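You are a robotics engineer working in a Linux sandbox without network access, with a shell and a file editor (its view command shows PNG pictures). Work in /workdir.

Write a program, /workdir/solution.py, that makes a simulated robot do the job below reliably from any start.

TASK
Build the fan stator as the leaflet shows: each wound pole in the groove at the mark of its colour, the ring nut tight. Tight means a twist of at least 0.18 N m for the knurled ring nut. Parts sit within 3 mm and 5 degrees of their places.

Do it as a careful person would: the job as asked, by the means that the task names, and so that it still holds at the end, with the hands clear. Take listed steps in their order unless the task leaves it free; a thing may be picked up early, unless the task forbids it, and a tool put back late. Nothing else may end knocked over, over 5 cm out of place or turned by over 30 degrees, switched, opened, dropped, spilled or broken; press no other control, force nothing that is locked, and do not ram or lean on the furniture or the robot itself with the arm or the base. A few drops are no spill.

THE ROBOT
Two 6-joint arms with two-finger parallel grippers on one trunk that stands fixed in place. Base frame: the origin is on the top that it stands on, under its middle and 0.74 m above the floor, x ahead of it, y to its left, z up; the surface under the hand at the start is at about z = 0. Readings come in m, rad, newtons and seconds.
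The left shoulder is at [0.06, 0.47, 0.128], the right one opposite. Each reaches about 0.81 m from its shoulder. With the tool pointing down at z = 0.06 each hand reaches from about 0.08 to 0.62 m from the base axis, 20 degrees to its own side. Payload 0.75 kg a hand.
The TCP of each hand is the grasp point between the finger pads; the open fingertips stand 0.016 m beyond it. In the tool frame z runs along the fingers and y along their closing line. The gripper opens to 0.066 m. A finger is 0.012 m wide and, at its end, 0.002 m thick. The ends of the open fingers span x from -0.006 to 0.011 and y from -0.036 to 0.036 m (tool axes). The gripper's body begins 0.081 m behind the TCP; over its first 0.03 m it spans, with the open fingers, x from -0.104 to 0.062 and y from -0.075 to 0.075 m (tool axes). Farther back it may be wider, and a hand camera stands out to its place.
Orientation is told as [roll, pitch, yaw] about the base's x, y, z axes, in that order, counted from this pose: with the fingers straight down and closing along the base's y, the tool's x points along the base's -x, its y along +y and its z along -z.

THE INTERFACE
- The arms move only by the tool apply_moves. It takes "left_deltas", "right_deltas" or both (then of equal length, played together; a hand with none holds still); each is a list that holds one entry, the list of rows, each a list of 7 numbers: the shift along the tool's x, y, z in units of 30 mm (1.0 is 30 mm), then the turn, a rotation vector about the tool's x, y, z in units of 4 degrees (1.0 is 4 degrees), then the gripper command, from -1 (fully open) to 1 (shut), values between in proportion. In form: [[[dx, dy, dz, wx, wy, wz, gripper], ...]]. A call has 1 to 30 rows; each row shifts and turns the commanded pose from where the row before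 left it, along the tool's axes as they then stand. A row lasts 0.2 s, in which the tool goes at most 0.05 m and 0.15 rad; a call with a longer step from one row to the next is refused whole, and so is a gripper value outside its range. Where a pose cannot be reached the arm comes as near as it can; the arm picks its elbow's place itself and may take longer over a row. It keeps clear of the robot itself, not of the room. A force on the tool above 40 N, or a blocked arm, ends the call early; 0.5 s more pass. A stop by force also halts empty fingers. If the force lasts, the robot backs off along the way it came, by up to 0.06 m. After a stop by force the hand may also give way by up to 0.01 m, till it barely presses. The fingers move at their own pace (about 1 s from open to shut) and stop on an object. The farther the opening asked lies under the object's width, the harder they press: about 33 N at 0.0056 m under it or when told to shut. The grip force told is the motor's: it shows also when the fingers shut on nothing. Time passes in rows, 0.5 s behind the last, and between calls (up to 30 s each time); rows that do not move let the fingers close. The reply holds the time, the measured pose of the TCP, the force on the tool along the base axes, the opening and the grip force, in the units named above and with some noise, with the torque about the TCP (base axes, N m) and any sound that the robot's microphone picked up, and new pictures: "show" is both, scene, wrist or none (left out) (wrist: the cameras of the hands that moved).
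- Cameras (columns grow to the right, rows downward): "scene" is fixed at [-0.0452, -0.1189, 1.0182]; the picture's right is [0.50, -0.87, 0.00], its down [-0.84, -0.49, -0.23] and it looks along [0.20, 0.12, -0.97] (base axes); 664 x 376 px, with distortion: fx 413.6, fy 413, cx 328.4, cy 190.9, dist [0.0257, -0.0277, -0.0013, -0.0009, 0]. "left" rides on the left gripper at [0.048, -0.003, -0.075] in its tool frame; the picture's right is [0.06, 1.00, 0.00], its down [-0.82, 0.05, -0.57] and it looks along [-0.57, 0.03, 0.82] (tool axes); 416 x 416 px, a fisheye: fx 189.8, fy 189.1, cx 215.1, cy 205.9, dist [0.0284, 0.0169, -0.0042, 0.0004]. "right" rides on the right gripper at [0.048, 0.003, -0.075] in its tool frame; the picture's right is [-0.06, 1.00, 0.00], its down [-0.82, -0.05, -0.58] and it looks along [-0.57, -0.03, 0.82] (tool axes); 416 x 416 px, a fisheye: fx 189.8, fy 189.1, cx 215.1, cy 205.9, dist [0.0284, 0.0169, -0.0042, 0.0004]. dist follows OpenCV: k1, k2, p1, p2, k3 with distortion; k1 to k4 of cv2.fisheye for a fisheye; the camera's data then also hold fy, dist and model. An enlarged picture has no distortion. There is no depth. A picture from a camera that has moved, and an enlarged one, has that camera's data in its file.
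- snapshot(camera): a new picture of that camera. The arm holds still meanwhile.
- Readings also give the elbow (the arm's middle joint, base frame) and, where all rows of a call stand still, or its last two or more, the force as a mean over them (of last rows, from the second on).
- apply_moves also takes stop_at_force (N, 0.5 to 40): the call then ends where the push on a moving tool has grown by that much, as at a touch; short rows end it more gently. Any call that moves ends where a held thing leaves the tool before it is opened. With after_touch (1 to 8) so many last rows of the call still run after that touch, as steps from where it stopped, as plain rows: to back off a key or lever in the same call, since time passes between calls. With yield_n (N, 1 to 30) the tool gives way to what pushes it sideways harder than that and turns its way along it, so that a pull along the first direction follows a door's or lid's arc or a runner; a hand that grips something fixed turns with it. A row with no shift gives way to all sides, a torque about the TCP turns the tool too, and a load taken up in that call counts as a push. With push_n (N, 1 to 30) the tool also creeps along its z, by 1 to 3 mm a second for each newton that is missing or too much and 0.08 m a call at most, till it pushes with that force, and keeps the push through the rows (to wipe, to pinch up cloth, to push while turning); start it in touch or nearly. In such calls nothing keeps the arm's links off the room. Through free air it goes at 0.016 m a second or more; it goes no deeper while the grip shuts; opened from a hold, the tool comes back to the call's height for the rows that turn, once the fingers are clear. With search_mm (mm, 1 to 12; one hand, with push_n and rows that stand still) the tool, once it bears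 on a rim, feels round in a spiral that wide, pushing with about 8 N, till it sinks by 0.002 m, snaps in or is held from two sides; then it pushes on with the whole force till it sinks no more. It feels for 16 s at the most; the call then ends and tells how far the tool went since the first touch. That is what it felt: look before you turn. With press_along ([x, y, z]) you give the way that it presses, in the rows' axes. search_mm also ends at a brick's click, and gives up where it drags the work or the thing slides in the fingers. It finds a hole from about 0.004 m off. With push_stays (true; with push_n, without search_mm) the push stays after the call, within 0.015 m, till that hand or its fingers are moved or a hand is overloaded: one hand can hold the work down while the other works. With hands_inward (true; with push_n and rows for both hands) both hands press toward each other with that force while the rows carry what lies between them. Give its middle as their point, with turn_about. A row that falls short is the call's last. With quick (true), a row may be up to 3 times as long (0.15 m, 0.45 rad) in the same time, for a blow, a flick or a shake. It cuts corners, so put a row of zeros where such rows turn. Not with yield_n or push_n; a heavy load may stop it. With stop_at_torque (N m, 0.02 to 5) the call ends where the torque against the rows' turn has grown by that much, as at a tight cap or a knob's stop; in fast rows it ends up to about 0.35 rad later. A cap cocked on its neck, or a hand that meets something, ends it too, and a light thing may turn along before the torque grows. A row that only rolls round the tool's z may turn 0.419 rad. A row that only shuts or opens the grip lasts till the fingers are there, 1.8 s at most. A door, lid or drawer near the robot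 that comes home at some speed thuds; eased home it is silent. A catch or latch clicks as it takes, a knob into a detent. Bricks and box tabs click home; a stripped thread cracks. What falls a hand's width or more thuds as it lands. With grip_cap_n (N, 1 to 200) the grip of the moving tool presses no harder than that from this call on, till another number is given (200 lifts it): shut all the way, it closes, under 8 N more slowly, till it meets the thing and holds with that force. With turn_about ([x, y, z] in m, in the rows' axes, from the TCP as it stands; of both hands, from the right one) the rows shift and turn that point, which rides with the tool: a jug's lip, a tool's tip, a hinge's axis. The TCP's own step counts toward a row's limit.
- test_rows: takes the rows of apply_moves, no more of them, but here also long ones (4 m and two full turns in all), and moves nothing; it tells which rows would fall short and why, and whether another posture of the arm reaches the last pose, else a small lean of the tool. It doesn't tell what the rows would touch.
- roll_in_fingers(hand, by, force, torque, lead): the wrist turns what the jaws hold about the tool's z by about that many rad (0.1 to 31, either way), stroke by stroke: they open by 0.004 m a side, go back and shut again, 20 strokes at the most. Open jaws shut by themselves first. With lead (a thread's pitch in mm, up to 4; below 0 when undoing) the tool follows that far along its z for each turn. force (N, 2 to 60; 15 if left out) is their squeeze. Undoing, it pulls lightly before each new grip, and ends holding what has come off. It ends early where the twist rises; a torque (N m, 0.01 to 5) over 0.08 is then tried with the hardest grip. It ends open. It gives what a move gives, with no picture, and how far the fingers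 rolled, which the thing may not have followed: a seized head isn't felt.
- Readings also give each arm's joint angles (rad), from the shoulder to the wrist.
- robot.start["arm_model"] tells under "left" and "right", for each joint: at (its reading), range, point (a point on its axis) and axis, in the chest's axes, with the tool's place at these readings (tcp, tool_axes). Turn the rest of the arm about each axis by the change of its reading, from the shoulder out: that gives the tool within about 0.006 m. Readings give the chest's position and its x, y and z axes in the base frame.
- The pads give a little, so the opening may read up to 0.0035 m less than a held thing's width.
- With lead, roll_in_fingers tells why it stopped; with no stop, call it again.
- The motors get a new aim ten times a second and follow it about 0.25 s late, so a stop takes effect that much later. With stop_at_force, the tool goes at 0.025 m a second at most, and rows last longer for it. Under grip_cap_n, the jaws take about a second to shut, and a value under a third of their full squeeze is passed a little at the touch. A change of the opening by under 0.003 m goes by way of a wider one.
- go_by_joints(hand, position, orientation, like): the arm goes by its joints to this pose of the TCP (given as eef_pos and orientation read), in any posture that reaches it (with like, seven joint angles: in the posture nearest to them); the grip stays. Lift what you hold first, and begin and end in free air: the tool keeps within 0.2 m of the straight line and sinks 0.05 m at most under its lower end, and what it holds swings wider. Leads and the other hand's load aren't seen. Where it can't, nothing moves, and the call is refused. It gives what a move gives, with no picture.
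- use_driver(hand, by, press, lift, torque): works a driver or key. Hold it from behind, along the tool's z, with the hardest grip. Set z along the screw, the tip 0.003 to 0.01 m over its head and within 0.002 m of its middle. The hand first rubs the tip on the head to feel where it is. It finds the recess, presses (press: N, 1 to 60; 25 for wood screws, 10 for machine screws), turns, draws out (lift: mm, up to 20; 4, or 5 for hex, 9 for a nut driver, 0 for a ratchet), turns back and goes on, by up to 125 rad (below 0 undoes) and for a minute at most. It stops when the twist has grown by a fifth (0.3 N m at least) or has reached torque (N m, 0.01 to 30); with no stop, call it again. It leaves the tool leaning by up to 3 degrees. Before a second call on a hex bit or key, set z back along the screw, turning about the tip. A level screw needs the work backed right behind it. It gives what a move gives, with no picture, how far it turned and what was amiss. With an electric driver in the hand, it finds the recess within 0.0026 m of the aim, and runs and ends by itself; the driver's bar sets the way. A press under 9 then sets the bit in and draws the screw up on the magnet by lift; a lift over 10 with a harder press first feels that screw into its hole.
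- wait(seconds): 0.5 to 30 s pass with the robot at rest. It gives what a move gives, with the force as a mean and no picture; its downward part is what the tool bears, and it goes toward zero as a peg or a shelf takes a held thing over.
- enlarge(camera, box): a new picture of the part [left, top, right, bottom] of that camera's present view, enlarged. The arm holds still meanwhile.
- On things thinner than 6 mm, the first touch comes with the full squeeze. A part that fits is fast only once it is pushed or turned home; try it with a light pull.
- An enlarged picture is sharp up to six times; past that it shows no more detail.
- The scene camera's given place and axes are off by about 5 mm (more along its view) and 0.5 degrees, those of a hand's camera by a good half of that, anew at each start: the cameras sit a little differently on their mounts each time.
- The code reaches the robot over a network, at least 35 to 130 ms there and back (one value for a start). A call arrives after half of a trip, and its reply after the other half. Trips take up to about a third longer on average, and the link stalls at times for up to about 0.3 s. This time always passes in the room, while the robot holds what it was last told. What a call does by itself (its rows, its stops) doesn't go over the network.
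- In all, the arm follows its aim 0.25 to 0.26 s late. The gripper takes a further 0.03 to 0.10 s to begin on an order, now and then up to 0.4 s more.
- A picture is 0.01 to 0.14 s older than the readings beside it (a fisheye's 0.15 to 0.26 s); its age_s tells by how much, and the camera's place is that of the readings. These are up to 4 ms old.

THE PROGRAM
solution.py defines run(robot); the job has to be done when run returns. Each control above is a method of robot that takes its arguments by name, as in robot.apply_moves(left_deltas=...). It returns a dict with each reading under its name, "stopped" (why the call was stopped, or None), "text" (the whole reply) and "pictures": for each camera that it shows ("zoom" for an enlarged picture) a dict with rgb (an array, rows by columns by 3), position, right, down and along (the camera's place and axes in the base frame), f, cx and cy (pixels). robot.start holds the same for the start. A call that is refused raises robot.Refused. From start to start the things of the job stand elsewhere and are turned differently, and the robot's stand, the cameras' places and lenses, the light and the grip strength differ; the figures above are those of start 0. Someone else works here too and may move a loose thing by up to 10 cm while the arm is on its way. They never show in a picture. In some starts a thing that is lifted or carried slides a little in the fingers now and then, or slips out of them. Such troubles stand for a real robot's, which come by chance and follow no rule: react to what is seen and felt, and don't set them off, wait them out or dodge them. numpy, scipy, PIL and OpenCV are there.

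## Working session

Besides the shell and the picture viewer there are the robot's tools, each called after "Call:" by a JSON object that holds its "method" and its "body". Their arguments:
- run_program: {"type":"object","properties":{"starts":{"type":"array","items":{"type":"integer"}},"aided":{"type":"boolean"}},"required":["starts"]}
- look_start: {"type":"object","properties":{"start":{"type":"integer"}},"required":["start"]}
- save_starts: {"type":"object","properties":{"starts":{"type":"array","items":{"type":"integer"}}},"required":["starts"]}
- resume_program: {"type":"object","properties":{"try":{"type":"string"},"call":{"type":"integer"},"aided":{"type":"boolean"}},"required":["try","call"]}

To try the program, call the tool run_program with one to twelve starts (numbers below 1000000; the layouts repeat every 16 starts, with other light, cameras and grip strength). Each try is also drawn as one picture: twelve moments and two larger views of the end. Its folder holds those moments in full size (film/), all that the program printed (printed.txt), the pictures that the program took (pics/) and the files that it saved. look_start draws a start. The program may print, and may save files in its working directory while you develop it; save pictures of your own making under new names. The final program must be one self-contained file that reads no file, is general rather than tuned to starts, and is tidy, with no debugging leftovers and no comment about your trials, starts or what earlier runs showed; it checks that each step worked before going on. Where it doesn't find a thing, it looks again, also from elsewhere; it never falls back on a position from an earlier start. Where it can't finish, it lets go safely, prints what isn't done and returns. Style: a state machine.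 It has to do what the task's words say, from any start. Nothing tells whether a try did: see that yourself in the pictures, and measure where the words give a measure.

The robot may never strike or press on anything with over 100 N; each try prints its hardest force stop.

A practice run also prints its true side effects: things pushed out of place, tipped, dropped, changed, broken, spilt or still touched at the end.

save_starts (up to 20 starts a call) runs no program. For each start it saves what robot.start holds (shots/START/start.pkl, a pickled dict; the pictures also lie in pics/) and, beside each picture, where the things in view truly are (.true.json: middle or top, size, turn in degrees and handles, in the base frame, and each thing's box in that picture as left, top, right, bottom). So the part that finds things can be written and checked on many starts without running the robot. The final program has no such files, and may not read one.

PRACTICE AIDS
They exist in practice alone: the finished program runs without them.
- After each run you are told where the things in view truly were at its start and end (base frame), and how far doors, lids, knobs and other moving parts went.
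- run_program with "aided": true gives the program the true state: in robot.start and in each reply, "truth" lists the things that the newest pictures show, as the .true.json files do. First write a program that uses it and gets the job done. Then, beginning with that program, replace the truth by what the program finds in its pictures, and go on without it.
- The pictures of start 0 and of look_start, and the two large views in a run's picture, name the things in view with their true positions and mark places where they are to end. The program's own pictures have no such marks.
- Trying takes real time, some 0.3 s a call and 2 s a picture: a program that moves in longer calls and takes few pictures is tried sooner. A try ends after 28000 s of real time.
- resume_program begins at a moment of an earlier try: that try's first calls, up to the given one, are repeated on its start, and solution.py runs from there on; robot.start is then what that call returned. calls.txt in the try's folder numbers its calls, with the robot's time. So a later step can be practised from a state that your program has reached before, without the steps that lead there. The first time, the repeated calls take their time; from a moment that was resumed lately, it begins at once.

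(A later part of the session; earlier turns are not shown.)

```bash
cd /workdir && sed -n 1,300p src/m_job.py
```

```text
# ---------------------------------------------------------------- the job

# Places that the survey looks at, from the middle of the bench and mirrored for the right side.
SURVEY_PLACES = [(0.10, 0.25), (-0.13, 0.20), (0.0, 0.40), (-0.1, 0.0), (0.22, 0.35), (-0.25, 0.3), (0.05, 0.1)]
# The last joint's angle at the start of a stroke on the nut, and the stroke's length (rad).
STROKE_START, STROKE = -2.7, 5.4
# The twist (N m) that the nut is to get beyond the wrist's own friction; 0.18 counts as tight.
TIGHT = 0.28
MOST_TRIES = 16


class Job:
    """A state machine: each state is a method that returns the next state, or None at the end."""

    def __init__(self, robot):
        self.robot, self.scene = robot, Eye(robot, "scene")
        self.arms = [Arm(robot, side) for side in ("left", "right")]
        self.bench = Bench(self.arms, shift(0.25 * X))
        self.lookout, self.planner = Lookout(self.bench), None
        self.chance = np.random.default_rng(0)
        self.busy = list(self.arms)
        self.move, self.resume = None, self.find_hub
        self.tries = self.fittings = self.strokes = self.searches = self.inspections = 0
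        self.tight = self.hub_lost = False

    def step(self, state):
        try:
            return state()
        except (Halted, self.robot.Refused) as trouble:
            print("An arm was held up:", trouble)
            self.tries += 1
            return self.recover if self.tries < MOST_TRIES else self.give_up("the arms are held up again and again")

    # ------------------------------------------------------------ moves

    def reach(self, arm, frames, costs=0.0):
        """Takes the arm to the nearest of these tool frames that it can get to; returns whether there was one."""
        joints = arm.solve(np.array(frames))
        costs = np.where(arm.allows(joints), costs + np.abs(joints - arm.joints) @ (1, 1, 1, 0.4, 0.4, 0.25), np.inf)
        order = np.argsort(costs)[:min(80, np.isfinite(costs).sum())]
        if len(order):
            order = order[self.bench.clearance(arm, joints[order], WIDEST, arm.load, floor=0.05) > 0.01]
        return any(self.travel(arm, joints[index]) for index in order[:3])

    def travel(self, arm, joints):
        way = arm.allows(joints, -0.06) and self.bench.route(arm, joints)
        if way:
            arm.follow(way)
        return bool(way)

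    def park(self, arm):
        places = [tool_down(yaw * DEG, (0.34, arm.outward * y, 0.19)) for y in (0.42, 0.36) for yaw in range(-180, 180, 45)]
        parked = self.reach(arm, places, np.repeat([0, 1], 8))
        if parked and arm in self.busy:
            self.busy.remove(arm)
        return parked

    def take_turn(self, arm):
        """Clears the middle of the bench for this arm."""
        for other in self.busy[:]:
            if other is not arm and other in self.arms:
                self.park(other)
        if arm and arm not in self.busy:
            self.busy.append(arm)

    def overlook(self, arm, point, distance, whim=0.0):
        """Aims the hand's camera at the point from above; the whim makes it pick another side each time."""
        leans = np.array([(0, 20), (0, 5), (0, 35), (0, -10), (20, 20), (-20, 20)])
        frames = arm.sightlines(point, distance, leans)
        self.take_turn(arm)
        arm.opening_asked = WIDEST
        slant = np.tile(norm(leans - leans[0]) / 30, len(frames) // len(leans))
        return self.reach(arm, frames, slant + whim * self.chance.random(len(frames)))

    def nearest_arm(self, point):
        return min(self.arms, key=lambda arm: norm(arm.shoulder - point))

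    def withdraw(self, arm, opening):
        """Opens the fingers, draws them back from the part and raises the hand."""
        arm.let_go(opening)
        for frame in arm.stages(arm.tool)[1:3]:
            arm.glide(frame, 0.008, free=False)

    def sight_load(self, doubt=0.2 * MM, guided=None):
        """Measures how the part sits in the hand; returns whether it is there and held as it was taken."""
        arm = self.move.arm
        return self.move.grasp.width - arm.opening < 6 * MM and self.lookout.track_load(arm, doubt, guided)

    # ------------------------------------------------------------ getting to know the place

    def find_hub(self):
        right = self.arms[1]
        for arm in self.arms:
            arm.synchronise()
        found = self.lookout.search_hub(self.scene)
        for attempt in range(4):
            if not found:
                self.bench.middle[1] = -0.1
                self.overlook(right, self.bench.hub[:3, 3] - 0.05 * Y * attempt, 0.33, attempt)
                found = self.lookout.search_hub(right) or self.lookout.search_hub(self.scene)
        if not found:
            return self.give_up("the hub stand was not found")
        self.bench.centre_on_hub()
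        self.resume = self.clear_arms
        return self.clear_arms

    def clear_arms(self):
        for arm in self.arms[::-1] + self.arms[1:]:
            if arm in self.busy:
                self.park(arm)
        for arm in self.busy:
            print(f"The {arm.name} arm has no room to unfold and stays where it is.")
        self.arms = [arm for arm in self.arms if arm not in self.busy]
        self.resume = self.calibrate
        return self.calibrate if self.arms else self.give_up("no arm can move")

    def calibrate(self):
        calibration = Calibration(self.bench.arms, self.bench.hub)
        for arm in self.arms:
            self.take_turn(arm)
            leans = np.array(list(itertools.product((-20, 0, 20), (-5, 15, 35))))
            visited, count, tips_found = [], 0, False
            while count < 6 and len(visited) < 12:
                frames = arm.sightlines(apply(self.bench.hub, DISC_TOP * Z), 0.24 if count else 0.27, leans)
                apart = [norm((arm.solve(frames) - joints) * (2, 2, 2, 1, 1, 0.5)) for joints in visited]
                if not self.reach(arm, frames, -6 * np.min(apart, 0) if visited else 0):
                    break
                visited.append(arm.joints)
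                seen = self.lookout.sight_hub(arm)
                if seen is not None:
                    calibration.add(arm, seen)
                    self.bench.hub = calibration.hub
                    count += 1
                if count >= 4:
                    self.bench.paint(arm.snapshot())
                    tips_found = arm.find_fingertips() if count == 6 or not tips_found else True
            if count < 3:
                return self.give_up(f"the {arm.name} camera could not be calibrated")
        self.bench.centre_on_hub()
        self.bench.outline_leaflet()
        self.planner, self.resume = Planner(self.bench, self.arms), self.survey
        return self.survey

    def survey(self):
        for number, (x, y) in enumerate(SURVEY_PLACES):
            for side in (-1, 1) if number % 2 == 0 else (1, -1):
                point = self.bench.middle + (x, side * y, 0)
                arm = self.nearest_arm(point)
                wanted = self.lookout.missing() or (number < 2 and not self.searches)
                if wanted and self.overlook(arm, point, 0.3, self.searches):
                    self.lookout.look(arm)
        self.bench.outline_leaflet()
        self.bench.outline_flats()
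        self.searches += 1
        self.resume = self.choose
        return self.choose

    def refind_hub(self):
        """Looks from several sides for a hub stand that is no longer where it was."""
        self.tries += 1
        for whim in range(4):
            if whim == 1:
                self.take_turn(None)
                self.lookout.search_hub(self.scene)
            arm = self.nearest_arm(self.bench.hub[:3, 3])
            if self.overlook(arm, self.bench.hub[:3, 3], 0.28, whim) and (self.lookout.spot_hub(arm) or
                                                                         self.lookout.search_hub(arm) and self.lookout.spot_hub(arm)):
                self.hub_lost = False
                self.lookout.look(arm)
                return self.choose
        return self.give_up("the hub stand is no longer to be found")

    # ------------------------------------------------------------ fetching a part

    def choose(self):
        if self.hub_lost:
            return self.refind_hub
        parts = self.bench.parts
        seated = collections.Counter(part.kind for part in parts if part.seat is not None)
        kind = next((kind for kind in LEAFLET_STEPS if seated[kind] < LEAFLET_STEPS.count(kind)), None)
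        if kind is None:
            return self.inspect if self.tight else self.visit_nut
        if kind == COPPER and not self.inspections:
            return self.inspect
        self.tries += 1
        loose = [part for part in parts if part.kind == kind and part.seat is None]
        if self.tries > MOST_TRIES:
            return self.give_up(f"a {NAMES[kind]} could not be " + ("brought to the hub" if loose else "found"))
        if not loose:
            self.tries += 3
            return self.survey
        self.move, self.fittings, self.strokes = self.planner.next_move(loose), 0, 0
        if self.move:
            return self.approach
        self.tries += 3
        for part in loose:
            arm = self.nearest_arm(part.middle)
            if self.overlook(arm, part.middle, 0.2, 1.5):
                self.lookout.check_on(arm, part)
        loose = [part for part in loose if part in parts]
        self.move = loose and (self.planner.next_move(loose) or self.planner.clearing_move(loose))
        return self.approach if self.move else self.choose

    def approach(self):
        _, arm, part, grasp, _, _ = self.move
        self.take_turn(arm)
        arm.opening_asked = grasp.opening
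        planned = part.frame @ grasp.frame
        if not self.travel(arm, arm.solve(arm.stages(planned)[2])):
            self.planner.failed.append((arm, planned))
            return self.choose
        self.lookout.check_on(arm, part)
        if part not in self.bench.parts:
            return self.choose
        if part.shape is not POLE:
            part.frame = spun_like(part.frame, planned @ inverse(grasp.frame))
        moved = difference(part.frame @ grasp.frame, planned)
        unchanged = norm(moved[:3]) < 18 * MM and norm(moved[3:]) < 12 * DEG
        return self.grasp if unchanged and self.planner.allows(arm, part, part.frame, grasp) else self.choose

    def grasp(self):
        _, arm, part, grasp, _, _ = self.move
        arm.glide(arm.stages(part.frame @ grasp.frame)[1])
        planned = part.frame @ grasp.frame
        if not self.lookout.track(arm, part) or norm(difference(part.frame @ grasp.frame, planned)[:3]) > 9 * MM:
            arm.glide(arm.stages(planned)[2])
            return self.choose
        arm.close_in(part.frame @ grasp.frame)
        arm.grip(0, grip_cap_n=200)
        if not -4.5 * MM < arm.opening - grasp.width < 3 * MM:
            self.planner.failed.append((arm, planned))
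            self.withdraw(arm, grasp.opening)
            return self.choose
        arm.take(part, centred(inverse(arm.tool) @ part.frame, grasp))
        arm.glide(arm.stages(arm.tool)[3], 0.008)
        if not self.sight_load(1.5 * MM):
            self.planner.failed.append((arm, planned))
            return self.put_aside
        return self.carry if self.move.stand is None else self.set_down

    def lose(self):
        """Looks for a part that has slipped out of the fingers."""
        _, arm, part, grasp, _, _ = self.move
        print(f"The {part.name} has slipped out of the fingers.")
        self.bench.parts.remove(part)
        arm.let_go(grasp.opening)
        arm.rise_to(0.11)
        arm.grip(WIDEST)
        if self.move.seat is not None and self.misfit(part, self.move.seat)[0] < 15 * MM:
            self.bench.parts.append(part)
            return self.check_seat
        self.lookout.look(arm)
        for point in (part.middle, self.bench.middle):
            if self.lookout.missing() and self.overlook(arm, point * (1, 1, 0), 0.26):
                self.lookout.look(arm)
        return self.choose

    def put_aside(self):
        """Lifts a part that can't go where it was meant to, and finds a stand for it."""
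        arm, part = self.move.arm, self.move.part
        if arm.opening < 1 * MM:
            return self.lose
        self.tries += 1
        arm.rise_to(arm.tool[2, 3] + SHAFT_TOP + 5 * MM - apply(part.frame, part.shape.corners)[:, 2].min())
        self.sight_load()
        stand = self.planner.any_stand(arm, part, self.move.grasp._replace(frame=inverse(part.hold)))
        if stand is None or self.tries > MOST_TRIES:
            return self.give_up(f"the {part.name} could not be put down")
        self.move = self.move._replace(stand=stand, seat=None)
        return self.set_down

    def set_down(self):
        _, arm, part, grasp, stand, _ = self.move
        if not self.travel(arm, arm.solve(arm.stages(stand @ inverse(part.hold))[3])):
            self.planner.failed.append((arm, stand @ inverse(part.hold)))
            return self.put_aside
        if not self.sight_load() and arm.opening < 1 * MM:
            return self.lose
        self.lookout.look(arm, 0.25)
        if self.bench.gap(apply(stand, part.shape.corners), part).min() < 4 * MM:
            return self.put_aside
        arm.glide(shift(8 * MM * Z) @ stand @ inverse(part.hold))
        arm.press(3)
        self.withdraw(arm, min(grasp.opening, grasp.width + 12 * MM))
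        self.lookout.check_on(arm, part)
        return self.choose

    # ------------------------------------------------------------ fitting a part to the hub

    def aim(self, height):
        """The tool's frame that puts the held part this far above its seat."""
        part = self.move.part
        play = 0.5 * MM * X * (part.shape is POLE)
        return self.bench.hub @ self.move.seat @ shift(play + height * Z) @ inverse(part.hold)

    def misfit(self, part, seat):
        """How far a part's inner end lies beside its seat, how far above it, and by what angle it is off."""
        frame = inverse(self.bench.hub @ seat) @ part.frame
        if part.shape is not POLE:
            return norm(frame[:2, 3]), frame[2, 3], np.arccos(min(frame[2, 2], 1))
```

```bash
cd /workdir && sed -n 300,600p src/m_job.py
```

```text
            return norm(frame[:2, 3]), frame[2, 3], np.arccos(min(frame[2, 2], 1))
        off = apply(frame, DOVETAIL) - DOVETAIL
        return norm(off[:2] - (0.4 * MM, 0)), off[2], norm(turn_vector(frame[:3, :3]))

    def measure(self):
        """Measures hub and held part from one place; returns whether both are as the move needs them."""
        _, arm, part, _, _, seat = self.move
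        self.hub_lost = not self.lookout.track_hub(arm) and not self.lookout.spot_hub(arm)
        height = self.misfit(part, seat)[1]
        guided = self.bench.hub @ seat @ shift(height * Z) if height < FIRST_TOUCH[part.shape] - 5 * MM else None
        return not self.hub_lost and self.sight_load(guided=guided)

    def carry(self):
        arm, part = self.move.arm, self.move.part
        height = LET_GO[part.shape] + LIFT
        if part.shape is NUT:
            ahead = arm.solve(self.aim(height))[5] * arm.signs[5] - STROKE_START
            self.move = self.move._replace(seat=self.move.seat @ pose(turn(Z * np.nan_to_num(ahead))))
        return self.align if self.travel(arm, arm.solve(self.aim(height))) and self.measure() else self.put_aside

    def align(self):
        """Brings the part over its seat, till the pictures show it there."""
        arm, part = self.move.arm, self.move.part
        self.fittings += 1
        height = LINE_UP[part.shape]
        if self.fittings > 4 or not arm.allows(arm.solve(np.array([self.aim(height), self.aim(0)])), -0.06).all():
            return self.put_aside
        if norm((self.aim(height) - arm.tool)[:2, 3]) > 6 * MM:
            arm.rise_to(self.aim(LET_GO[part.shape] + LIFT)[2, 3])
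            arm.glide(self.aim(LET_GO[part.shape] + LIFT))
        arm.glide(self.aim(height), 0.008)
        for _ in range(4):
            if not self.measure():
                return self.put_aside
            beside, _, angle = self.misfit(part, self.move.seat)
            if beside < 1.2 * MM and angle < 2 * DEG:
                break
            arm.land(self.aim(height), 0.8 * MM)
        return self.lower

    def lower(self):
        """Lets the part down till it bears, feels for the opening if need be, and measures how deep it went."""
        arm, part = self.move.arm, self.move.part
        touch, deep = FIRST_TOUCH[part.shape], LET_GO[part.shape] + 2.5 * MM
        arm.glide(self.aim(touch + 2.5 * MM), 0.004)
        arm.press(3.5, rows=14 if part.shape is POLE else 6)
        for pushes_left in range(3, -1, -1):
            if not self.measure():
                return self.put_aside
            beside, height, angle = self.misfit(part, self.move.seat)
            if part.shape is NUT and height < 6 * MM:
                return self.lift_off
            if height < deep and beside < 1.8 * MM and angle < (3 if part.shape is NUT else 7) * DEG:
                return self.start_nut if part.shape is NUT else self.release
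            if part.shape is NUT or beside > 3.5 * MM or angle > 7 * DEG or not pushes_left:
                break
            if height > touch - 3.5 * MM:
                if pushes_left < 3:
                    break
                arm.press(4, rows=3, search_mm=3)
            elif part.shape is RING:
                arm.glide(shift((LET_GO[RING] - height) * Z) @ arm.tool, 0.004, free=False)
            else:
                arm.press(8 - pushes_left, rows=12)
        arm.rise_to(arm.tool[2, 3] + LINE_UP[part.shape] - height)
        return self.align

    def release(self):
        self.withdraw(self.move.arm, min(self.move.grasp.width + 10 * MM, WIDEST))
        return self.check_seat

    def check_seat(self):
        """Looks, from several sides if need be, whether the part that was let go is on its seat."""
        _, arm, part, _, _, seat = self.move
        height = self.seat_height(arm, part, seat)
        if height is not None and (height < 3.5 * MM or part.shape is NUT):
            part.seat = seat @ shift(height * Z * (part.shape is NUT))
            part.frame = self.bench.hub @ part.seat
            self.tries *= part.shape is NUT
        else:
            part.seat = None
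            self.lookout.check_on(arm, part)
        return self.choose

    def seat_height(self, arm, part, seat):
        for whim in range(3):
            if whim and not self.overlook(arm, apply(self.bench.hub @ seat, part.shape.centre), 0.16, whim):
                continue
            if self.lookout.track_hub(arm) or self.lookout.spot_hub(arm):
                height = self.lookout.height_over(arm, part, seat)
                if height is not None:
                    return height
        return None

    # ------------------------------------------------------------ screwing the nut down

    @property
    def nut(self):
        return next(part for part in self.bench.parts if part.kind == BRASS)

    def lift_off(self):
        """Takes back a nut that has slid down over the thread without catching: it is upside down."""
        arm, nut = self.move.arm, self.nut
        print("The ring nut is upside down.")
        arm.grip(0, grip_cap_n=200)
        nut.frame = nut.frame @ turned_over(NUT)
        arm.take(nut, inverse(arm.tool) @ nut.frame)
        return self.put_aside

    def start_nut(self):
        """Turns the nut onto the thread before it is let go for the first time."""
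        arm, nut = self.move.arm, self.move.part
        arm.grip(0, grip_cap_n=12)
        arm.roll(STROKE_START + STROKE - arm.joints[5] * arm.signs[5], 0.3, push_n=3)
        arm.let_go(40 * MM)
        nut.seat = inverse(self.bench.hub) @ nut.frame
        return self.screw

    def visit_nut(self):
        """Comes back to a nut that is on the shaft but not yet tight."""
        arm = self.move.arm
        self.tries += 1
        if self.tries > MOST_TRIES:
            return self.give_up("the ring nut could not be screwed down")
        self.take_turn(arm)
        arm.opening_asked = 40 * MM
        if not self.travel(arm, arm.solve(shift(HOVER * Z) @ self.over_nut())):
            raise Halted("there is no way to the nut")
        if self.lookout.track_hub(arm):
            self.lookout.height_over(arm, self.nut, self.move.seat)
        arm.glide(self.over_nut(), 0.008, free=False)
        return self.screw

    def over_nut(self):
        """The tool's frame at the start of a stroke: the last joint's axis is the nut's, the fingertips clear the ring."""
        arm, foot = self.move.arm, self.nut.frame[:3, 3]
        height = max(foot[2] + 2.5 * MM, apply(self.bench.hub, NUT_SEAT * Z)[2] + 3.5 * MM) - foot[2]
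        upright = pose(self.bench.hub[:3, :3], foot) @ tool_down(0, height * Z)
        offset = shift(arm.tips * (1, 1, 0))
        ahead = arm.solve(upright @ offset)[5] * arm.signs[5] - STROKE_START
        return upright @ pose(turn(-Z * ahead)) @ offset

    def screw(self):
        """One stroke: back with open fingers, a look at the nut, and forward under a light grip."""
        arm, nut = self.move.arm, self.nut
        self.strokes += 1
        arm.let_go(40 * MM)
        arm.roll(STROKE_START - arm.joints[5] * arm.signs[5], 0.41)
        height = self.lookout.height_over(arm, nut, self.move.seat) if self.lookout.track_hub(arm) else None
        if height is None:
            return self.release
        if self.strokes > 5 + (FIRST_TOUCH[NUT] - height) / (0.8 * MM):
            print("The ring nut does not go down.")
            nut.seat = None
            self.withdraw(arm, 40 * MM)
            return self.choose
        nut.seat = inverse(self.bench.hub) @ nut.frame
        arm.close_in(self.over_nut())
        arm.grip(0, grip_cap_n=10)
        if abs(arm.opening - 27 * MM) > 3 * MM:
            return self.release
        if height < 8.5 * MM - self.strokes * 2 * MM:
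            return self.lift_off
        if height > 10 * MM:
            arm.roll(STROKE, 0.3, push_n=3)
            return self.screw
        if height > 3 * MM:
            return self.tighten if arm.roll(STROKE, 0.19, stop_at_torque=0.12) else self.screw
        return self.tighten if arm.roll(STROKE - 1, 0.1, stop_at_torque=0.12) else self.screw

    def tighten(self):
        """Grips hard and turns in small steps till the wrist feels the twist."""
        arm = self.move.arm
        arm.grip(0, grip_cap_n=200)
        twist = 0.0
        for _ in range(30):
            if arm.joints[5] * arm.signs[5] > STROKE_START + STROKE + 0.2 or arm.opening < 24 * MM:
                break
            arm.roll(0.02 if twist > 0.1 else 0.05, 0.05)
            twist = arm.torque[2] - 0.06
            if twist > TIGHT:
                self.tight = True
                arm.synchronise()
                self.withdraw(arm, 42 * MM)
                self.nut.seat = shift(NUT_SEAT * Z)
                return self.inspect
        arm.synchronise()
        return self.screw

    # ------------------------------------------------------------ ends

    def inspect(self):
        """Looks over all that is on the hub, before the ring goes on and at the end."""
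        arm, fitted = self.move.arm, [part for part in self.bench.parts if part.seat is not None]
        self.inspections += 1
        misfits = {}
        for whim in range(3):
            unseen = [part for part in fitted if part not in misfits]
            if unseen and self.overlook(arm, apply(self.bench.hub, HUB_TOP * Z), 0.17, whim) and self.lookout.track_hub(arm):
                misfits.update(self.lookout.seatings(arm, unseen))
        twists = {part: twist for part, (height, twist) in misfits.items() if part.shape is POLE and height < 4 * MM}
        for part, twist in twists.items():
            if abs(twist) > 2.5 * DEG and self.inspections < 9:
                move = self.planner.direct(part, part.frame, [[part.seat]])[0]
                if move:
                    untwist = nudged(np.eye(4), np.r_[0, 0, 0, -twist * Z], DOVETAIL)
                    self.move = move._replace(grasp=move.grasp._replace(frame=untwist @ move.grasp.frame))
                    return self.straighten
        if not self.tight:
            for part in fitted:
                if part not in twists and len(twists) > 5:
                    part.seat = None
            return self.choose
        faults = [part for part in fitted if part not in misfits or misfits[part][0] > 4 * MM or abs(misfits[part][1]) > 5 * DEG]
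        self.park(arm)
        for part in faults:
            print(f"Not done: a {part.name} does not show square on its seat.")
        if not faults:
            print("The stator is built and the ring nut is tight.")
        return None

    def straighten(self):
        """Squares a pole that is twisted in its groove, by closing the fingers on it where it should be."""
        _, arm, part, grasp, _, _ = self.move
        self.take_turn(arm)
        arm.opening_asked = grasp.opening
        if self.travel(arm, arm.solve(arm.stages(part.frame @ grasp.frame)[2])) and self.lookout.track(arm, part):
            arm.glide(arm.stages(part.frame @ grasp.frame)[1])
            if self.lookout.track(arm, part):
                arm.close_in(part.frame @ grasp.frame)
                arm.grip(0, grip_cap_n=20)
            self.withdraw(arm, grasp.opening)
        return self.inspect

    def recover(self):
        """Notes what was being tried, and gets the hands back into free air after a stop."""
        if self.move:
            _, arm, part, grasp, stand, _ = self.move
            self.planner.failed.append((arm, (stand if arm.load and stand is not None else part.frame) @ grasp.frame))
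        for arm in self.busy:
            if arm.load:
                return self.put_aside
            if arm in self.arms and arm.tool[2, 3] < 0.1:
                if arm.opening_asked < arm.opening:
                    arm.let_go(min(arm.opening + 10 * MM, WIDEST))
                arm.rise_to(0.1)
        return self.resume

    def give_up(self, reason):
        """Lets go of what is held, clears the hands away and tells what is left to do."""
        for arm in self.arms:
            with contextlib.suppress(Halted, self.robot.Refused):
                if arm.load:
                    points = apply(arm.load.hold, arm.load.shape.corners)
                    for _ in range(4):
                        room = self.bench.clearance(arm, arm.joints[None], arm.opening, arm.load, points)[0]
                        arm.glide(shift(-max(room, 0) * Z) @ arm.tool, 0.008, free=False)
                    arm.press(3, rows=14)
                if arm.tool[2, 3] < 0.1 or arm.load:
                    arm.let_go(min(arm.opening + 12 * MM, WIDEST))
                    arm.rise_to(arm.tool[2, 3] + 0.06)
                self.park(arm)
        left = collections.Counter(NAMES[kind] for kind in LEAFLET_STEPS)
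        left.subtract(part.name for part in self.bench.parts if part.seat is not None)
        print(f"Not done, because {reason}. Still to fit:", ", ".join(left.elements()) or "nothing", "- the nut is not tight.")
        return None


def run(robot):
    job = Job(robot)
    state = job.find_hub
    while state:
        state = job.step(state)
```

```bash
cd /workdir && cat dev/drive.py dev/stub.py dev/res.sh dev/build.py dev/off.py dev/ed.py; ls runs | tail -20; ls dev
```

```text
"""dev only: runs the Job with logging and checkpoints"""
import lib, traceback, builtins, functools
from lib import *
from harness import *
R = None
class V(str):
    __repr__ = str.__str__
def r1(v, k=1e3, n=1): return V('[' + ' '.join('%.*f' % (n, x) for x in np.ravel(v) * k) + ']')
def wrap(cls, name, after):
    f = getattr(cls, name)
    @functools.wraps(f)
    def g(*a, **k):
        t = time.process_time(); out = f(*a, **k)
        try: after(out, time.process_time() - t, *a, **k)
        except Exception: R.p('logerr', traceback.format_exc())
        return out
    setattr(cls, name, g)
FRESH = dict(inspections=0)
LAST = {}; DATA = False; LIMIT = 900
def near_truth(p, kind):
    key = {RED: 'red w', YELLOW: 'yellow w', BLUE: 'blue w', COPPER: 'conn', BRASS: 'nut'}[kind]
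    T = [t for t in getattr(R, 'last_truth', []) if key in t['name']]
    if not T: return ''
    t = min(T, key=lambda t: norm(p - t['centre'])); return 'true-err %s tilt %s' % (r1(p - t['centre'], 1e3, 0), t['tilt'])
def pack(v): return {k: (x.astype(np.float16) if k == 'rgb' else x) for k, x in vars(v).items() if k not in ('chroma', 'light', 'tint', 'picture')}
def pic(name, im): cv2.imwrite('z%03d_%s.jpg' % (R.n, name), im, [1, 90])
def hooks():
    wrap(Fit, 'refine', lambda o, t, s, *a, **k: (LAST.update(fit=s, frame=o), LAST.setdefault('qs', []).append(s.quality)))
    wrap(Eye, 'close_up', lambda o, t, *a, **k: LAST.update(view=o))
    wrap(PoleFinder, 'find', lambda o, t, *a, **k: LAST.update(score=o[1], found=o[0]))
    fr = lib.find_round
    def find_round(*a, **k):
        o = fr(*a, **k); LAST.update(score=o[1], found=o[0]); return o
    lib.find_round = find_round
    def ex(o, t, s, eye, kind, point, known=None):
        v = LAST['view']
        if v is None: return R.p('  examine no view', NAMES[kind], r1(point, 1e3, 0))
        f = LAST['found']; c = point if f is None else apply(f, SHAPES[kind].centre)
        R.p('  examine', eye.name, NAMES[kind], 'OK' if o is not None else 'no', '%.2f' % LAST['score'], r1(c, 1e3, 0), '' if f is None else ('up', r1(f[2, :3], 1, 2), 'low', r1(apply(f, SHAPES[kind].corners)[:, 2].min())), near_truth(c, kind), 'cpu %.1f' % t)
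        if DATA: pickle.dump((pack(v), kind, point, R.last_truth, eye.screens() and (eye.opening, eye.screens()[0][1]), s.bench.hub), open('ex%03d.pkl' % R.n, 'wb'))
        if f is not None: pic('ex', overlay(Fit(v, SHAPES[kind], kind), inverse(v.frame) @ f, 1))
    wrap(Lookout, 'examine', ex)
    def tr(o, t, s, eye, part):
        F = LAST['fit']; R.p('  track', NAMES[part.kind], o, '%.2f' % F.quality, r1(part.middle), 'up', r1(part.frame[2, :3], 1, 2), near_truth(part.middle, part.kind)); pic('tr', overlay(F, LAST['frame'], 1))
    wrap(Lookout, 'track', tr)
    def ho(o, t, s, eye, part, seat):
        F = LAST['fit']; R.p('  height', NAMES[part.kind], o and round(o * 1e3, 1), '%.2f' % F.quality, near_truth(part.middle, part.kind)); pic('ho', overlay(F, LAST['frame'], 1))
        if DATA and LAST['view']: pickle.dump(dict(view=pack(LAST['view']), kind=part.kind, seat=seat, tool=inverse(eye.camera) @ eye.tool, opening=eye.opening, hub=s.bench.hub, others=[(p.kind, p.frame) for p in s.bench.parts if p is not part], truth=getattr(R, 'last_truth', None), state=LAST['state']), open('ho%04d.pkl' % R.n, 'wb'))
    wrap(Lookout, 'height_over', ho)
    tl = Lookout.track_load
    def track_load(s, arm, doubt, guided=None):
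        part = arm.load; before = part.hold.copy(); LAST['qs'] = []; t = time.process_time(); o = tl(s, arm, doubt, guided); F = LAST['fit']; h = inverse(part.hold); t = time.process_time() - t
        R.p('  load', NAMES[part.kind], o, r1(LAST['qs'], 1, 2), r1(part.middle), 'up', r1(part.frame[2, :3], 1, 2), near_truth(part.middle, part.kind), 'hold', r1(h[:3, 3]), r1(h[:3, 2], 1, 2), 'cpu %.1f' % t if t > 1 else '')
        pic('ld', overlay(F, inverse(arm.camera) @ part.frame, 1))
        if DATA: pickle.dump(dict(view=pack(F.view), kind=part.kind, before=before, after=part.hold, tool=inverse(arm.camera) @ arm.tool, opening=arm.opening, hub=s.bench.hub, others=[(p.kind, p.frame) for p in s.bench.parts if p is not part], truth=getattr(R, 'last_truth', None), state=LAST['state'], doubt=doubt), open('ld%04d.pkl' % R.n, 'wb'))
        return o
    Lookout.track_load = track_load
    def th(o, t, s, eye):
        F = LAST['fit']; R.p('  track hub', o, '%.2f' % F.quality, r1(s.bench.hub[:3, 3])); pic('hub', overlay(F, LAST['frame'], 1, col=(255, 0, 255)))
    wrap(Lookout, 'track_hub', th)
    wrap(Lookout, 'seatings', lambda o, t, s, eye, parts: R.p('  SEATINGS', [(NAMES[p.kind][:3], r1(h), r1(a, 1 / DEG)) for p, (h, a) in o.items()], 'true', [t['yaw'] for t in getattr(R, 'last_truth', []) if 'wound' in t['name']]))
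    wrap(Lookout, 'sight_hub', lambda o, t, s, eye: R.p('  sight hub', eye.name, o is not None and r1((eye.camera @ o)[:3, 3]), '%.2f' % LAST['fit'].quality if 'fit' in LAST else ''))
    wrap(Arm, 'find_fingertips', lambda o, t, s: R.p('  tips', s.name, o, r1(s.tips), '%.2f' % LAST['fit'].quality))
    def nm(o, t, s, parts):
        R.p('  PLAN', o and ('%.1f' % o.cost, o.arm.name, o.part.name, r1(o.part.middle, 1e3, 0), 'up', r1(o.part.frame[2, :3], 1, 1), 'z', r1(o.grasp.frame[:3, 2], 1, 1), 'y', r1(o.grasp.frame[:3, 1], 1, 0), r1(o.grasp.frame[:3, 3], 1e3, 0), 'op %.0f' % (o.grasp.opening * 1e3), 'seat' if o.stand is None else ('stand', r1(apply(o.stand, o.part.shape.centre), 1e3, 0), r1(o.stand[2, :3], 1, 1))), 'cpu %.1f' % t)
    wrap(Planner, 'next_move', nm); wrap(Planner, 'clearing_move', nm)
    wrap(Job, 'misfit', lambda o, t, s, part, seat: R.p('  MISFIT %.1f %.1f %.1f' % (o[0] * 1e3, o[1] * 1e3, o[2] / DEG), r1(apply(inverse(s.bench.hub @ seat) @ part.frame, DOVETAIL * (part.shape is POLE))[:2] - DOVETAIL[:2] * (part.shape is POLE)), r1(turn_vector((inverse(s.bench.hub @ seat) @ part.frame)[:3, :3]), 1 / DEG)))
    wrap(Arm, 'close_in', lambda o, t, s, goal: R.p('  close_in err', r1((inverse(goal) @ s.tool)[:3, 3]), r1(turn_vector((inverse(goal) @ s.tool)[:3, :3]), 1 / DEG)))
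    wrap(Bench, 'outline_flats', lambda o, t, s: R.p('  fixtures', [(r1(f[:2, 3], 1e3, 0), round(np.arctan2(f[1, 0], f[0, 0]) / DEG)) for f in [s.leaflet, s.hub @ s.plate] + s.boards], 'cpu %.1f' % t))
    wrap(Bench, 'route', lambda o, t, s, arm, goal, margin=0: (o is None or len(o) > 1 or t > .5) and R.p('  route', arm.name, o and len(o), 'cpu %.1f' % t))
    def fo(o, t, s, path, stride=.045, free=True):
        R.motion.append(('follow', s.name, s.joints, s.reading - s.command, s.joints - np.array(path)[-1], s.bias.copy(), stride, free))
    wrap(Arm, 'follow', fo)
    def la(o, t, s, goal, tolerance=0):
        e = s.tool[:3, 3] - goal[:3, 3]
        if norm(e) > .002: R.p('  land err', r1(e), 'bias', r1(s.bias, 1e3, 0))
    wrap(Arm, 'land', la)
    def pl(o, t, s, rows, **k):
        txt = R.log[-1][2]['text']; x = [l for l in txt.split('\n') if not l.startswith(('t:', 'left_', 'right_', 'chest', 'left joints', 'right joints'))]
        if x or k: R.p('  play', s.name, {a: b for a, b in k.items() if a != 'press_along'}, x, 'tool', r1(s.tool[:3, 3]), 'op', s.opening, 'T', s.torque[2])
    wrap(Arm, 'play', pl)
def dump(job, state, name):
    eyes = job.bench.arms + [job.scene]; poles = job.lookout.poles
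    for e in eyes + [job]: e.robot = None
    job.lookout.poles = None
    pickle.dump((R.n, job, state and state.__name__), open(name, 'wb'))
    for e in eyes + [job]: e.robot = R
    job.lookout.poles = poles
def run(robot, resume=None, stop=None):
    global R
    R = Logged(robot); R.motion = []; hooks(); lib.print = lambda *a: (R.p('PRINT', *a), builtins.print(*a))
    try:
        if resume:
            R.base, job, name = pickle.load(open(resume, 'rb')); job.lookout.poles = PoleFinder(); job.planner.grasps = all_grasps(); state = getattr(job, name) if name else job.choose
            for e in job.bench.arms + [job.scene, job]: e.robot = R
            for k, v in FRESH.items(): vars(job).setdefault(k, v)
        else:
            job = Job(R); state = job.find_hub
        while state:
            LAST['state'] = state.__name__; R.p('STATE', state.__name__, 'real %.0f' % (time.time() - R.t0))
            if state.__name__ in ('choose', 'screw'): dump(job, state, 'ck%04d.pkl' % R.n)
            if stop and stop(job, state): break
            state = job.step(state) if hasattr(job, 'step') else state()
            if R.n - R.base > LIMIT: R.p('LIMIT'); break
        dump(job, state, 'end.pkl'); R.p('END real %.0f' % (time.time() - R.t0))
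    except Exception:
        R.p(traceback.format_exc()); raise
    finally:
        pickle.dump(R.motion, open('motion.pkl', 'wb'))
import sys; sys.path.insert(0, '/workdir/dev')
import drive
drive.DATA = True
def run(robot): drive.run(robot)
#!/bin/bash
# usage: res.sh 032_start6 393 'stop expr'
cat > /workdir/solution.py <<X
import sys; sys.path.insert(0, '/workdir/dev')
import drive
drive.DATA = True
def run(robot): drive.run(robot, resume='/workdir/runs/$1/ck$(printf %04d $2).pkl', stop=lambda job, state: ${3:-False})
X
"""concatenates src into one file"""
import glob, sys
parts = [open(f).read().rstrip('\n') for f in sorted(glob.glob('/workdir/src/[a-y]_*.py'))]
open(sys.argv[1] if len(sys.argv) > 1 else '/workdir/solution.py', 'w').write('\n\n\n'.join(parts) + '\n')
from lib import *
import lib
def load(path):
    n, job, name = pickle.load(open(path, 'rb'))
    if job.planner: job.planner.grasps = all_grasps()
    return job
def why(bench, arm, q, opening=WIDEST, but=None, floor=0.):
    upper, fore, tcp = arm.links(q); tool = tcp @ shift(arm.tips); local, room = hand_points(opening); hand = apply(tool, local)
    elbow = arm.shoulder + upper @ UPPER_ARM
    pts = np.vstack([hand, arm.shoulder + ELBOW_POINTS @ upper.T, elbow + np.linspace(0.06, 0.26, 5)[:, None] * fore[:, 2]]); room = np.r_[room, np.full(len(ELBOW_POINTS), 6 * MM), np.full(5, .022)]
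    names = {id(v): k for k, v in vars(lib).items() if isinstance(v, Shape)}
    out = [(names[id(s)], s.gap(apply(inverse(f), pts)) - room) for s, f in bench.obstacles(but)] + [('floor', bench.floor_gap(pts - floor * Z) - room)]
    out += [('ownfore', rod_gap(np.where((local[:,2:]>-.17),hand,9), elbow, elbow + .22 * fore[:, 2], .022)), ('ownupper', rod_gap(hand, arm.shoulder, elbow, .045))]
    out = sorted((round(g.min() * 1e3, 1), n, tuple((local[g.argmin()] * 1e3).round().astype(int).tolist()) if g.argmin() < len(local) else 'arm') for n, g in out)[:2]
    return round(bench.clearance(arm, q[None], opening, but, floor=floor)[0] * 1e3, 1), [(float(a), b, c) for a, b, c in out]
def sub(f, a, b):
    f='/workdir/'+f; s=open(f).read(); assert s.count(a)==1, (f,a,s.count(a)); open(f,'w').write(s.replace(a,b))
def cut(f, a, b, new):
    """replace from the start of a up to (not including) b"""
    f='/workdir/'+f; s=open(f).read(); assert s.count(a)==1, (f,a,s.count(a)); i=s.index(a); j=s.index(b,i+1) if b else len(s); open(f,'w').write(s[:i]+new+s[j:])
029_start7
029_start9
030_start4
031_start0
032_start0
032_start3
032_start4
032_start6
032_start7
032_start9
033_start14
034_start6
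035_start17
035_start18
035_start23
035_start24
035_start26
035_start27
035_start28
035_start31
__pycache__
an1.py
ba.py
base.py
build.py
cal1.py
cal2.py
col1.py
col2.py
data1.py
drawlay.py
drive.py
ed.py
fit.py
fithub.py
fithub2.py
fitpole.py
harness.py
k1.py
k2.py
k3.py
layouts.py
ld.py
lib.py
m1.py
mont.py
off.py
plot.py
res.sh
show.py
st_ins.py
state_x1.pkl
stub.py
t1.py
t_ex.py
t_load.py
t_mast.py
t_nut.py
t_pins.py
t_plan.py
t_plan2.py
t_pole.py
t_round.py
t_self.py
t_valley.py
t_why.py
t_why2.py
t_yaw.py
v_ex.py
walls.py
x1.py
x10.py
x2.py
x3.py
x4.py
x5.py
x6.py
x7.py
x8.py
x9.py
```

```bash
cd /workdir && cat dev/harness.py; grep -n "start_nut" runs/035_start24/log.txt | head; awk '/STATE start_nut/{f=1} f' runs/035_start24/log.txt | cut -c1-230 | head -110
```

```text
"""dev only: logs calls, pickles checkpoints"""
import pickle, time, cv2, numpy as np
class Logged:
    def __init__(s, robot, base=0):
        s.r = robot; s.start = robot.start; s.Refused = robot.Refused; s.log = []; s.f = open('log.txt', 'w'); s.base = base; s.t = robot.start.get('t', 0); s.truth = {}; s.t0 = time.time(); s.note(robot.start)
    def note(s, r):
        if r.get('truth'): s.last_truth = r['truth']
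        for t in r.get('truth') or []: s.truth[(t['name'], tuple(t['centre']))] = t
    def p(s, *a): print('[%d t%.0f]' % (s.n, s.t), *a, file=s.f, flush=True)
    @property
    def n(s): return s.base + len(s.log)
    def __getattr__(s, name):
        if name.startswith('_') or name in ('r', 'last_truth'): raise AttributeError(name)
        def call(**k):
            t = time.time(); r = getattr(s.r, name)(**k); s.t = r.get('t', s.t); s.note(r)
            s.log.append((name, k, r, time.time() - t)); return r
        return call
    def save(s): pickle.dump((s.start, s.log), open('log.pkl', 'wb'))
def save_view(view, name): cv2.imwrite(name + '.png', (255 * (view.rgb.clip(0, 255) / 255) ** 0.8).astype(np.uint8)[:, :, ::-1])
416:[420 t622] STATE start_nut real 698
[420 t622] STATE start_nut real 698
[421 t624]   play right {'grip_cap_n': 12} [] tool [228.0 38.2 67.8] op 0.0269 T -0.01
[422 t628]   play right {'push_n': 3} [] tool [224.0 39.6 63.4] op 0.0272 T 0.03
[424 t630] STATE screw real 709
[426 t633]   track hub True 0.40 [224.9 34.1 0.1]
[427 t633]   height ring nut 10.0 0.63 true-err [5 -5 2] tilt 0
[429 t636]   close_in err [0.5 -0.5 -1.8] [0.1 0.1 -0.3]
[430 t638]   play right {'grip_cap_n': 10} [] tool [229.7 39.7 67.3] op 0.0269 T -0.05
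[431 t640]   play right {'stop_at_torque': 0.12} ['stopped in row 7 (right hand): the torque grew by the amount asked; the commanded pose is now the measured one'] tool [241.4 28.6 66.9] op 0.0173 T 0.02
[432 t641] STATE tighten real 722
[433 t643]   play right {'grip_cap_n': 200} [] tool [242.7 28.4 66.8] op 0.0147 T 0.02
[434 t643] STATE screw real 724
[437 t646]   track hub True 0.45 [222.2 33.6 0.1]
[438 t646]   height ring nut 3.4 0.31 true-err [3 -7 -6] tilt 0
[440 t650]   close_in err [0.0 0.0 -1.4] [-0.0 0.1 0.1]
[441 t651]   play right {'grip_cap_n': 10} [] tool [226.0 35.5 61.1] op 0.0269 T 0.03
[441 t651] STATE lift_off real 733
[441 t651] PRINT The ring nut is upside down.
[442 t652]   play right {'grip_cap_n': 200} [] tool [226.0 35.5 61.1] op 0.0266 T 0.0
[442 t652] STATE put_aside real 734
[444 t653]   load ring nut True [0.09 0.63 0.52] [225.2 34.6 70.1] up [0.00 0.01 -1.00] true-err [5 -5 1] tilt 0 hold [0.8 -0.8 8.0] [0.01 -0.01 1.00] 
[444 t653] STATE set_down real 739
[444 t653]   route right 2 cpu 0.2
[445 t655]   play right {} ['stopped in row 5 (right hand): the held thing left the tool; the commanded pose is now the measured one'] tool [238.4 -13.4 111.0] op 0.0 T -0.05
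[446 t656] PRINT An arm was held up: stopped in row 5 (right hand): the held thing left the tool; the commanded pose is now the measured one
[446 t656] STATE recover real 743
[446 t656] STATE put_aside real 743
[446 t656] STATE lose real 743
[446 t656] PRINT The ring nut has slipped out of the fingers.
[450 t659]   examine right ring nut no 0.08 [205 8 13] ('up', [-0.47 -0.19 0.86], 'low', [0.4]) true-err [-16 -21 -56] tilt 0 cpu 1.5
[451 t659]   examine right ring nut no 0.12 [214 7 57] ('up', [0.28 0.84 0.47], 'low', [42.5]) true-err [-7 -22 -12] tilt 0 cpu 1.9
[452 t659]   examine right ring nut no 0.00 [235 48 10] ('up', [0.00 0.00 1.00], 'low', [4.0]) true-err [14 19 -59] tilt 0 cpu 0.3
[453 t659]   examine right ring nut no 0.22 [237 37 50] ('up', [0.69 0.72 0.07], 'low', [36.6]) true-err [16 8 -19] tilt 0 cpu 1.8
[454 t659]   examine right ring nut no 0.00 [208 59 4] ('up', [0.00 0.00 1.00], 'low', [-2.2]) true-err [-13 30 -65] tilt 0 cpu 0.4
[457 t667]   examine right ring nut no 0.00 [220 38 10] ('up', [0.00 0.00 1.00], 'low', [4.0]) true-err [-1 9 -59] tilt 0 cpu 0.3
[458 t667]   examine right ring nut no 0.31 [226 23 52] ('up', [0.32 -0.37 0.87], 'low', [39.9]) true-err [5 -6 -17] tilt 0 cpu 1.4
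[461 t671]   examine right ring nut no 0.00 [224 21 10] ('up', [0.00 0.00 1.00], 'low', [4.0]) true-err [3 -8 -59] tilt 0 cpu 0.3
[462 t671]   examine right ring nut OK 0.35 [225 22 62] ('up', [0.00 0.00 1.00], 'low', [55.3]) true-err [4 -7 -7] tilt 0 cpu 1.3
[462 t671] STATE choose real 772
[462 t671]   PLAN ('0.2', 'right', 'ring nut', [225 22 62], 'up', [0.0 0.0 1.0], 'z', [0.0 0.0 -1.0], 'y', [-1 -0 0], [1 -3 4], 'op 42', 'seat') cpu 0.4
[462 t671] STATE approach real 773
[464 t678]   examine right ring nut OK 0.73 [226 22 70] ('up', [0.00 -0.01 1.00], 'low', [63.5]) true-err [5 -7 1] tilt 0 cpu 1.7
[466 t678]   examine right ring nut no 0.35 [263 -1 9] ('up', [-0.76 -0.64 0.14], 'low', [-5.3]) true-err [42 -30 -60] tilt 0 cpu 1.4
[467 t678]   examine right ring nut no 0.00 [203 41 8] ('up', [0.00 -0.00 1.00], 'low', [1.7]) true-err [-18 12 -61] tilt 0 cpu 0.4
[467 t678] STATE grasp real 785
[469 t684]   track ring nut True 0.66 [225.9 22.3 69.9] up [0.02 -0.01 1.00] true-err [5 -7 1] tilt 0
[470 t686]   close_in err [-0.5 -0.5 -1.0] [0.3 0.0 -0.1]
[471 t687]   play right {'grip_cap_n': 200} [] tool [226.2 19.8 67.4] op 0.0269 T -0.05
[472 t689]   play right {} ['stopped in row 5 (right hand): the held thing left the tool; the commanded pose is now the measured one'] tool [224.5 20.7 84.4] op 0.0 T 0.0
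[473 t689] PRINT An arm was held up: stopped in row 5 (right hand): the held thing left the tool; the commanded pose is now the measured one
[473 t689] STATE recover real 791
[473 t689] STATE put_aside real 791
[473 t689] STATE lose real 791
[473 t689] PRINT The ring nut has slipped out of the fingers.
[476 t693]   MISFIT 11.0 27.2 1.5 [-8.6 -6.8] [-1.5 0.3 -53.3]
[476 t693] STATE check_seat real 793
[477 t693]   track hub False 0.20 [222.2 33.6 0.1]
[478 t693]   sight hub right False 0.15
[480 t698]   track hub False 0.18 [222.2 33.6 0.1]
[481 t698]   sight hub right False 0.20
[483 t700]   track hub False 0.24 [222.2 33.6 0.1]
[484 t700]   sight hub right False 0.18
[485 t700]   examine right ring nut OK 0.36 [228 25 88] ('up', [0.47 0.15 0.87], 'low', [75.8]) true-err [7 -4 19] tilt 0 cpu 1.7
[487 t700]   examine right red pole no 0.59 [250 -17 19] ('up', [-0.05 0.01 1.00], 'low', [-4.9]) true-err [9 -12 -22] tilt 0 cpu 0.8
[488 t700]   examine right ring nut no 0.04 [263 11 17] ('up', [0.00 0.00 1.00], 'low', [10.8]) true-err [42 -18 -52] tilt 0 cpu 1.5
[488 t700] STATE choose real 812
[488 t700]   PLAN ('0.4', 'left', 'ring nut', [228 25 88], 'up', [0.5 0.2 0.9], 'z', [0.0 0.0 -1.0], 'y', [0 1 0], [-3 0 4], 'op 42', 'seat') cpu 0.2
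[488 t700] STATE approach real 812
[491 t713]   examine left ring nut OK 0.70 [224 24 71] ('up', [-0.01 -0.00 1.00], 'low', [63.9]) true-err [3 -5 2] tilt 0 cpu 1.9
[493 t713]   examine left red pole no 0.53 [269 -11 27] ('up', [0.90 0.28 0.34], 'low', [2.1]) true-err [28 -6 -14] tilt 0 cpu 1.1
[494 t713]   examine left blue pole OK 0.82 [220 -14 39] ('up', [0.00 0.03 1.00], 'low', [16.1]) true-err [6 -4 -2] tilt 0 cpu 0.7
[495 t713]   examine left ring nut no 0.01 [221 7 17] ('up', [-0.68 -0.72 0.10], 'low', [3.4]) true-err [-0 -22 -52] tilt 0 cpu 1.5
[495 t713] STATE choose real 832
[495 t713]   PLAN ('0.0', 'left', 'ring nut', [224 24 71], 'up', [-0.0 -0.0 1.0], 'z', [0.0 0.0 -1.0], 'y', [1 -1 0], [2 3 4], 'op 42', 'seat') cpu 0.3
[495 t713] STATE approach real 832
[497 t724]   examine left ring nut OK 0.70 [226 23 70] ('up', [-0.00 0.00 1.00], 'low', [63.1]) true-err [5 -6 1] tilt 0 cpu 1.9
[499 t724]   examine left yellow pole no 0.78 [264 7 33] ('up', [-0.01 0.04 1.00], 'low', [9.9]) true-err [6 -9 -8] tilt 0 cpu 0.9
[500 t724]   examine left ring nut no 0.13 [261 -17 19] ('up', [0.69 0.71 0.14], 'low', [5.2]) true-err [40 -46 -50] tilt 0 cpu 1.5
[501 t724]   examine left ring nut no 0.00 [207 37 11] ('up', [0.00 0.00 1.00], 'low', [4.0]) true-err [-14 8 -58] tilt 0 cpu 0.3
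[502 t724]   examine left ring nut no 0.04 [188 -29 -8] ('up', [0.00 0.00 1.00], 'low', [-14.3]) true-err [-33 -58 -77] tilt 0 cpu 1.5
[502 t724] STATE grasp real 849
[504 t732]   track ring nut True 0.62 [225.8 23.6 69.6] up [0.02 0.00 1.00] true-err [5 -5 1] tilt 0
[505 t734]   close_in err [-0.1 0.7 -0.4] [-0.2 -0.0 0.1]
[506 t736]   play left {'grip_cap_n': 200} [] tool [227.9 26.4 66.1] op 0.0269 T 0.01
[507 t737]   play left {} ['stopped in row 6 (left hand): the held thing left the tool; the commanded pose is now the measured one'] tool [227.1 25.3 92.6] op 0.0 T -0.04
[508 t738] PRINT An arm was held up: stopped in row 6 (left hand): the held thing left the tool; the commanded pose is now the measured one
[508 t738] STATE recover real 856
[508 t738] STATE put_aside real 856
[508 t738] STATE lose real 856
[508 t738] PRINT The ring nut has slipped out of the fingers.
[511 t742]   MISFIT 10.8 36.3 1.4 [-7.4 -7.8] [-0.8 -1.3 -62.7]
[511 t742] STATE check_seat real 858
[512 t742]   track hub True 0.40 [225.5 22.9 0.5]
[513 t742]   height ring nut 9.3 0.73 true-err [5 -6 0] tilt 0
[513 t742] STATE choose real 860
[513 t742] STATE visit_nut real 860
[515 t749]   track hub True 0.60 [225.1 23.4 0.3]
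[516 t749]   height ring nut 11.5 0.64 true-err [4 -7 2] tilt 0
[517 t752] STATE screw real 867
[519 t753]   track hub True 0.67 [225.2 23.3 0.2]
[520 t753]   height ring nut 10.1 0.66 true-err [4 -6 1] tilt 0
[522 t756]   close_in err [-0.3 0.8 2.3] [-0.1 -0.1 -0.2]
[523 t758]   play left {'grip_cap_n': 10} [] tool [224.7 20.5 63.6] op 0.0272 T -0.06
[524 t762]   play left {'push_n': 3} [] tool [227.1 20.9 61.1] op 0.0272 T 0.06
[525 t763] STATE screw real 877
[528 t767]   track hub True 0.63 [225.2 23.2 0.2]
[529 t767]   height ring nut 7.9 0.72 true-err [4 -6 1] tilt 0
[531 t770]   close_in err [-0.1 0.5 -0.4] [0.0 -0.0 0.2]
[532 t772]   play left {'grip_cap_n': 10} [] tool [225.0 21.5 61.9] op 0.0272 T 0.01
[533 t778]   play left {'stop_at_torque': 0.12} [] tool [227.2 20.9 60.5] op 0.0269 T 0.03
```

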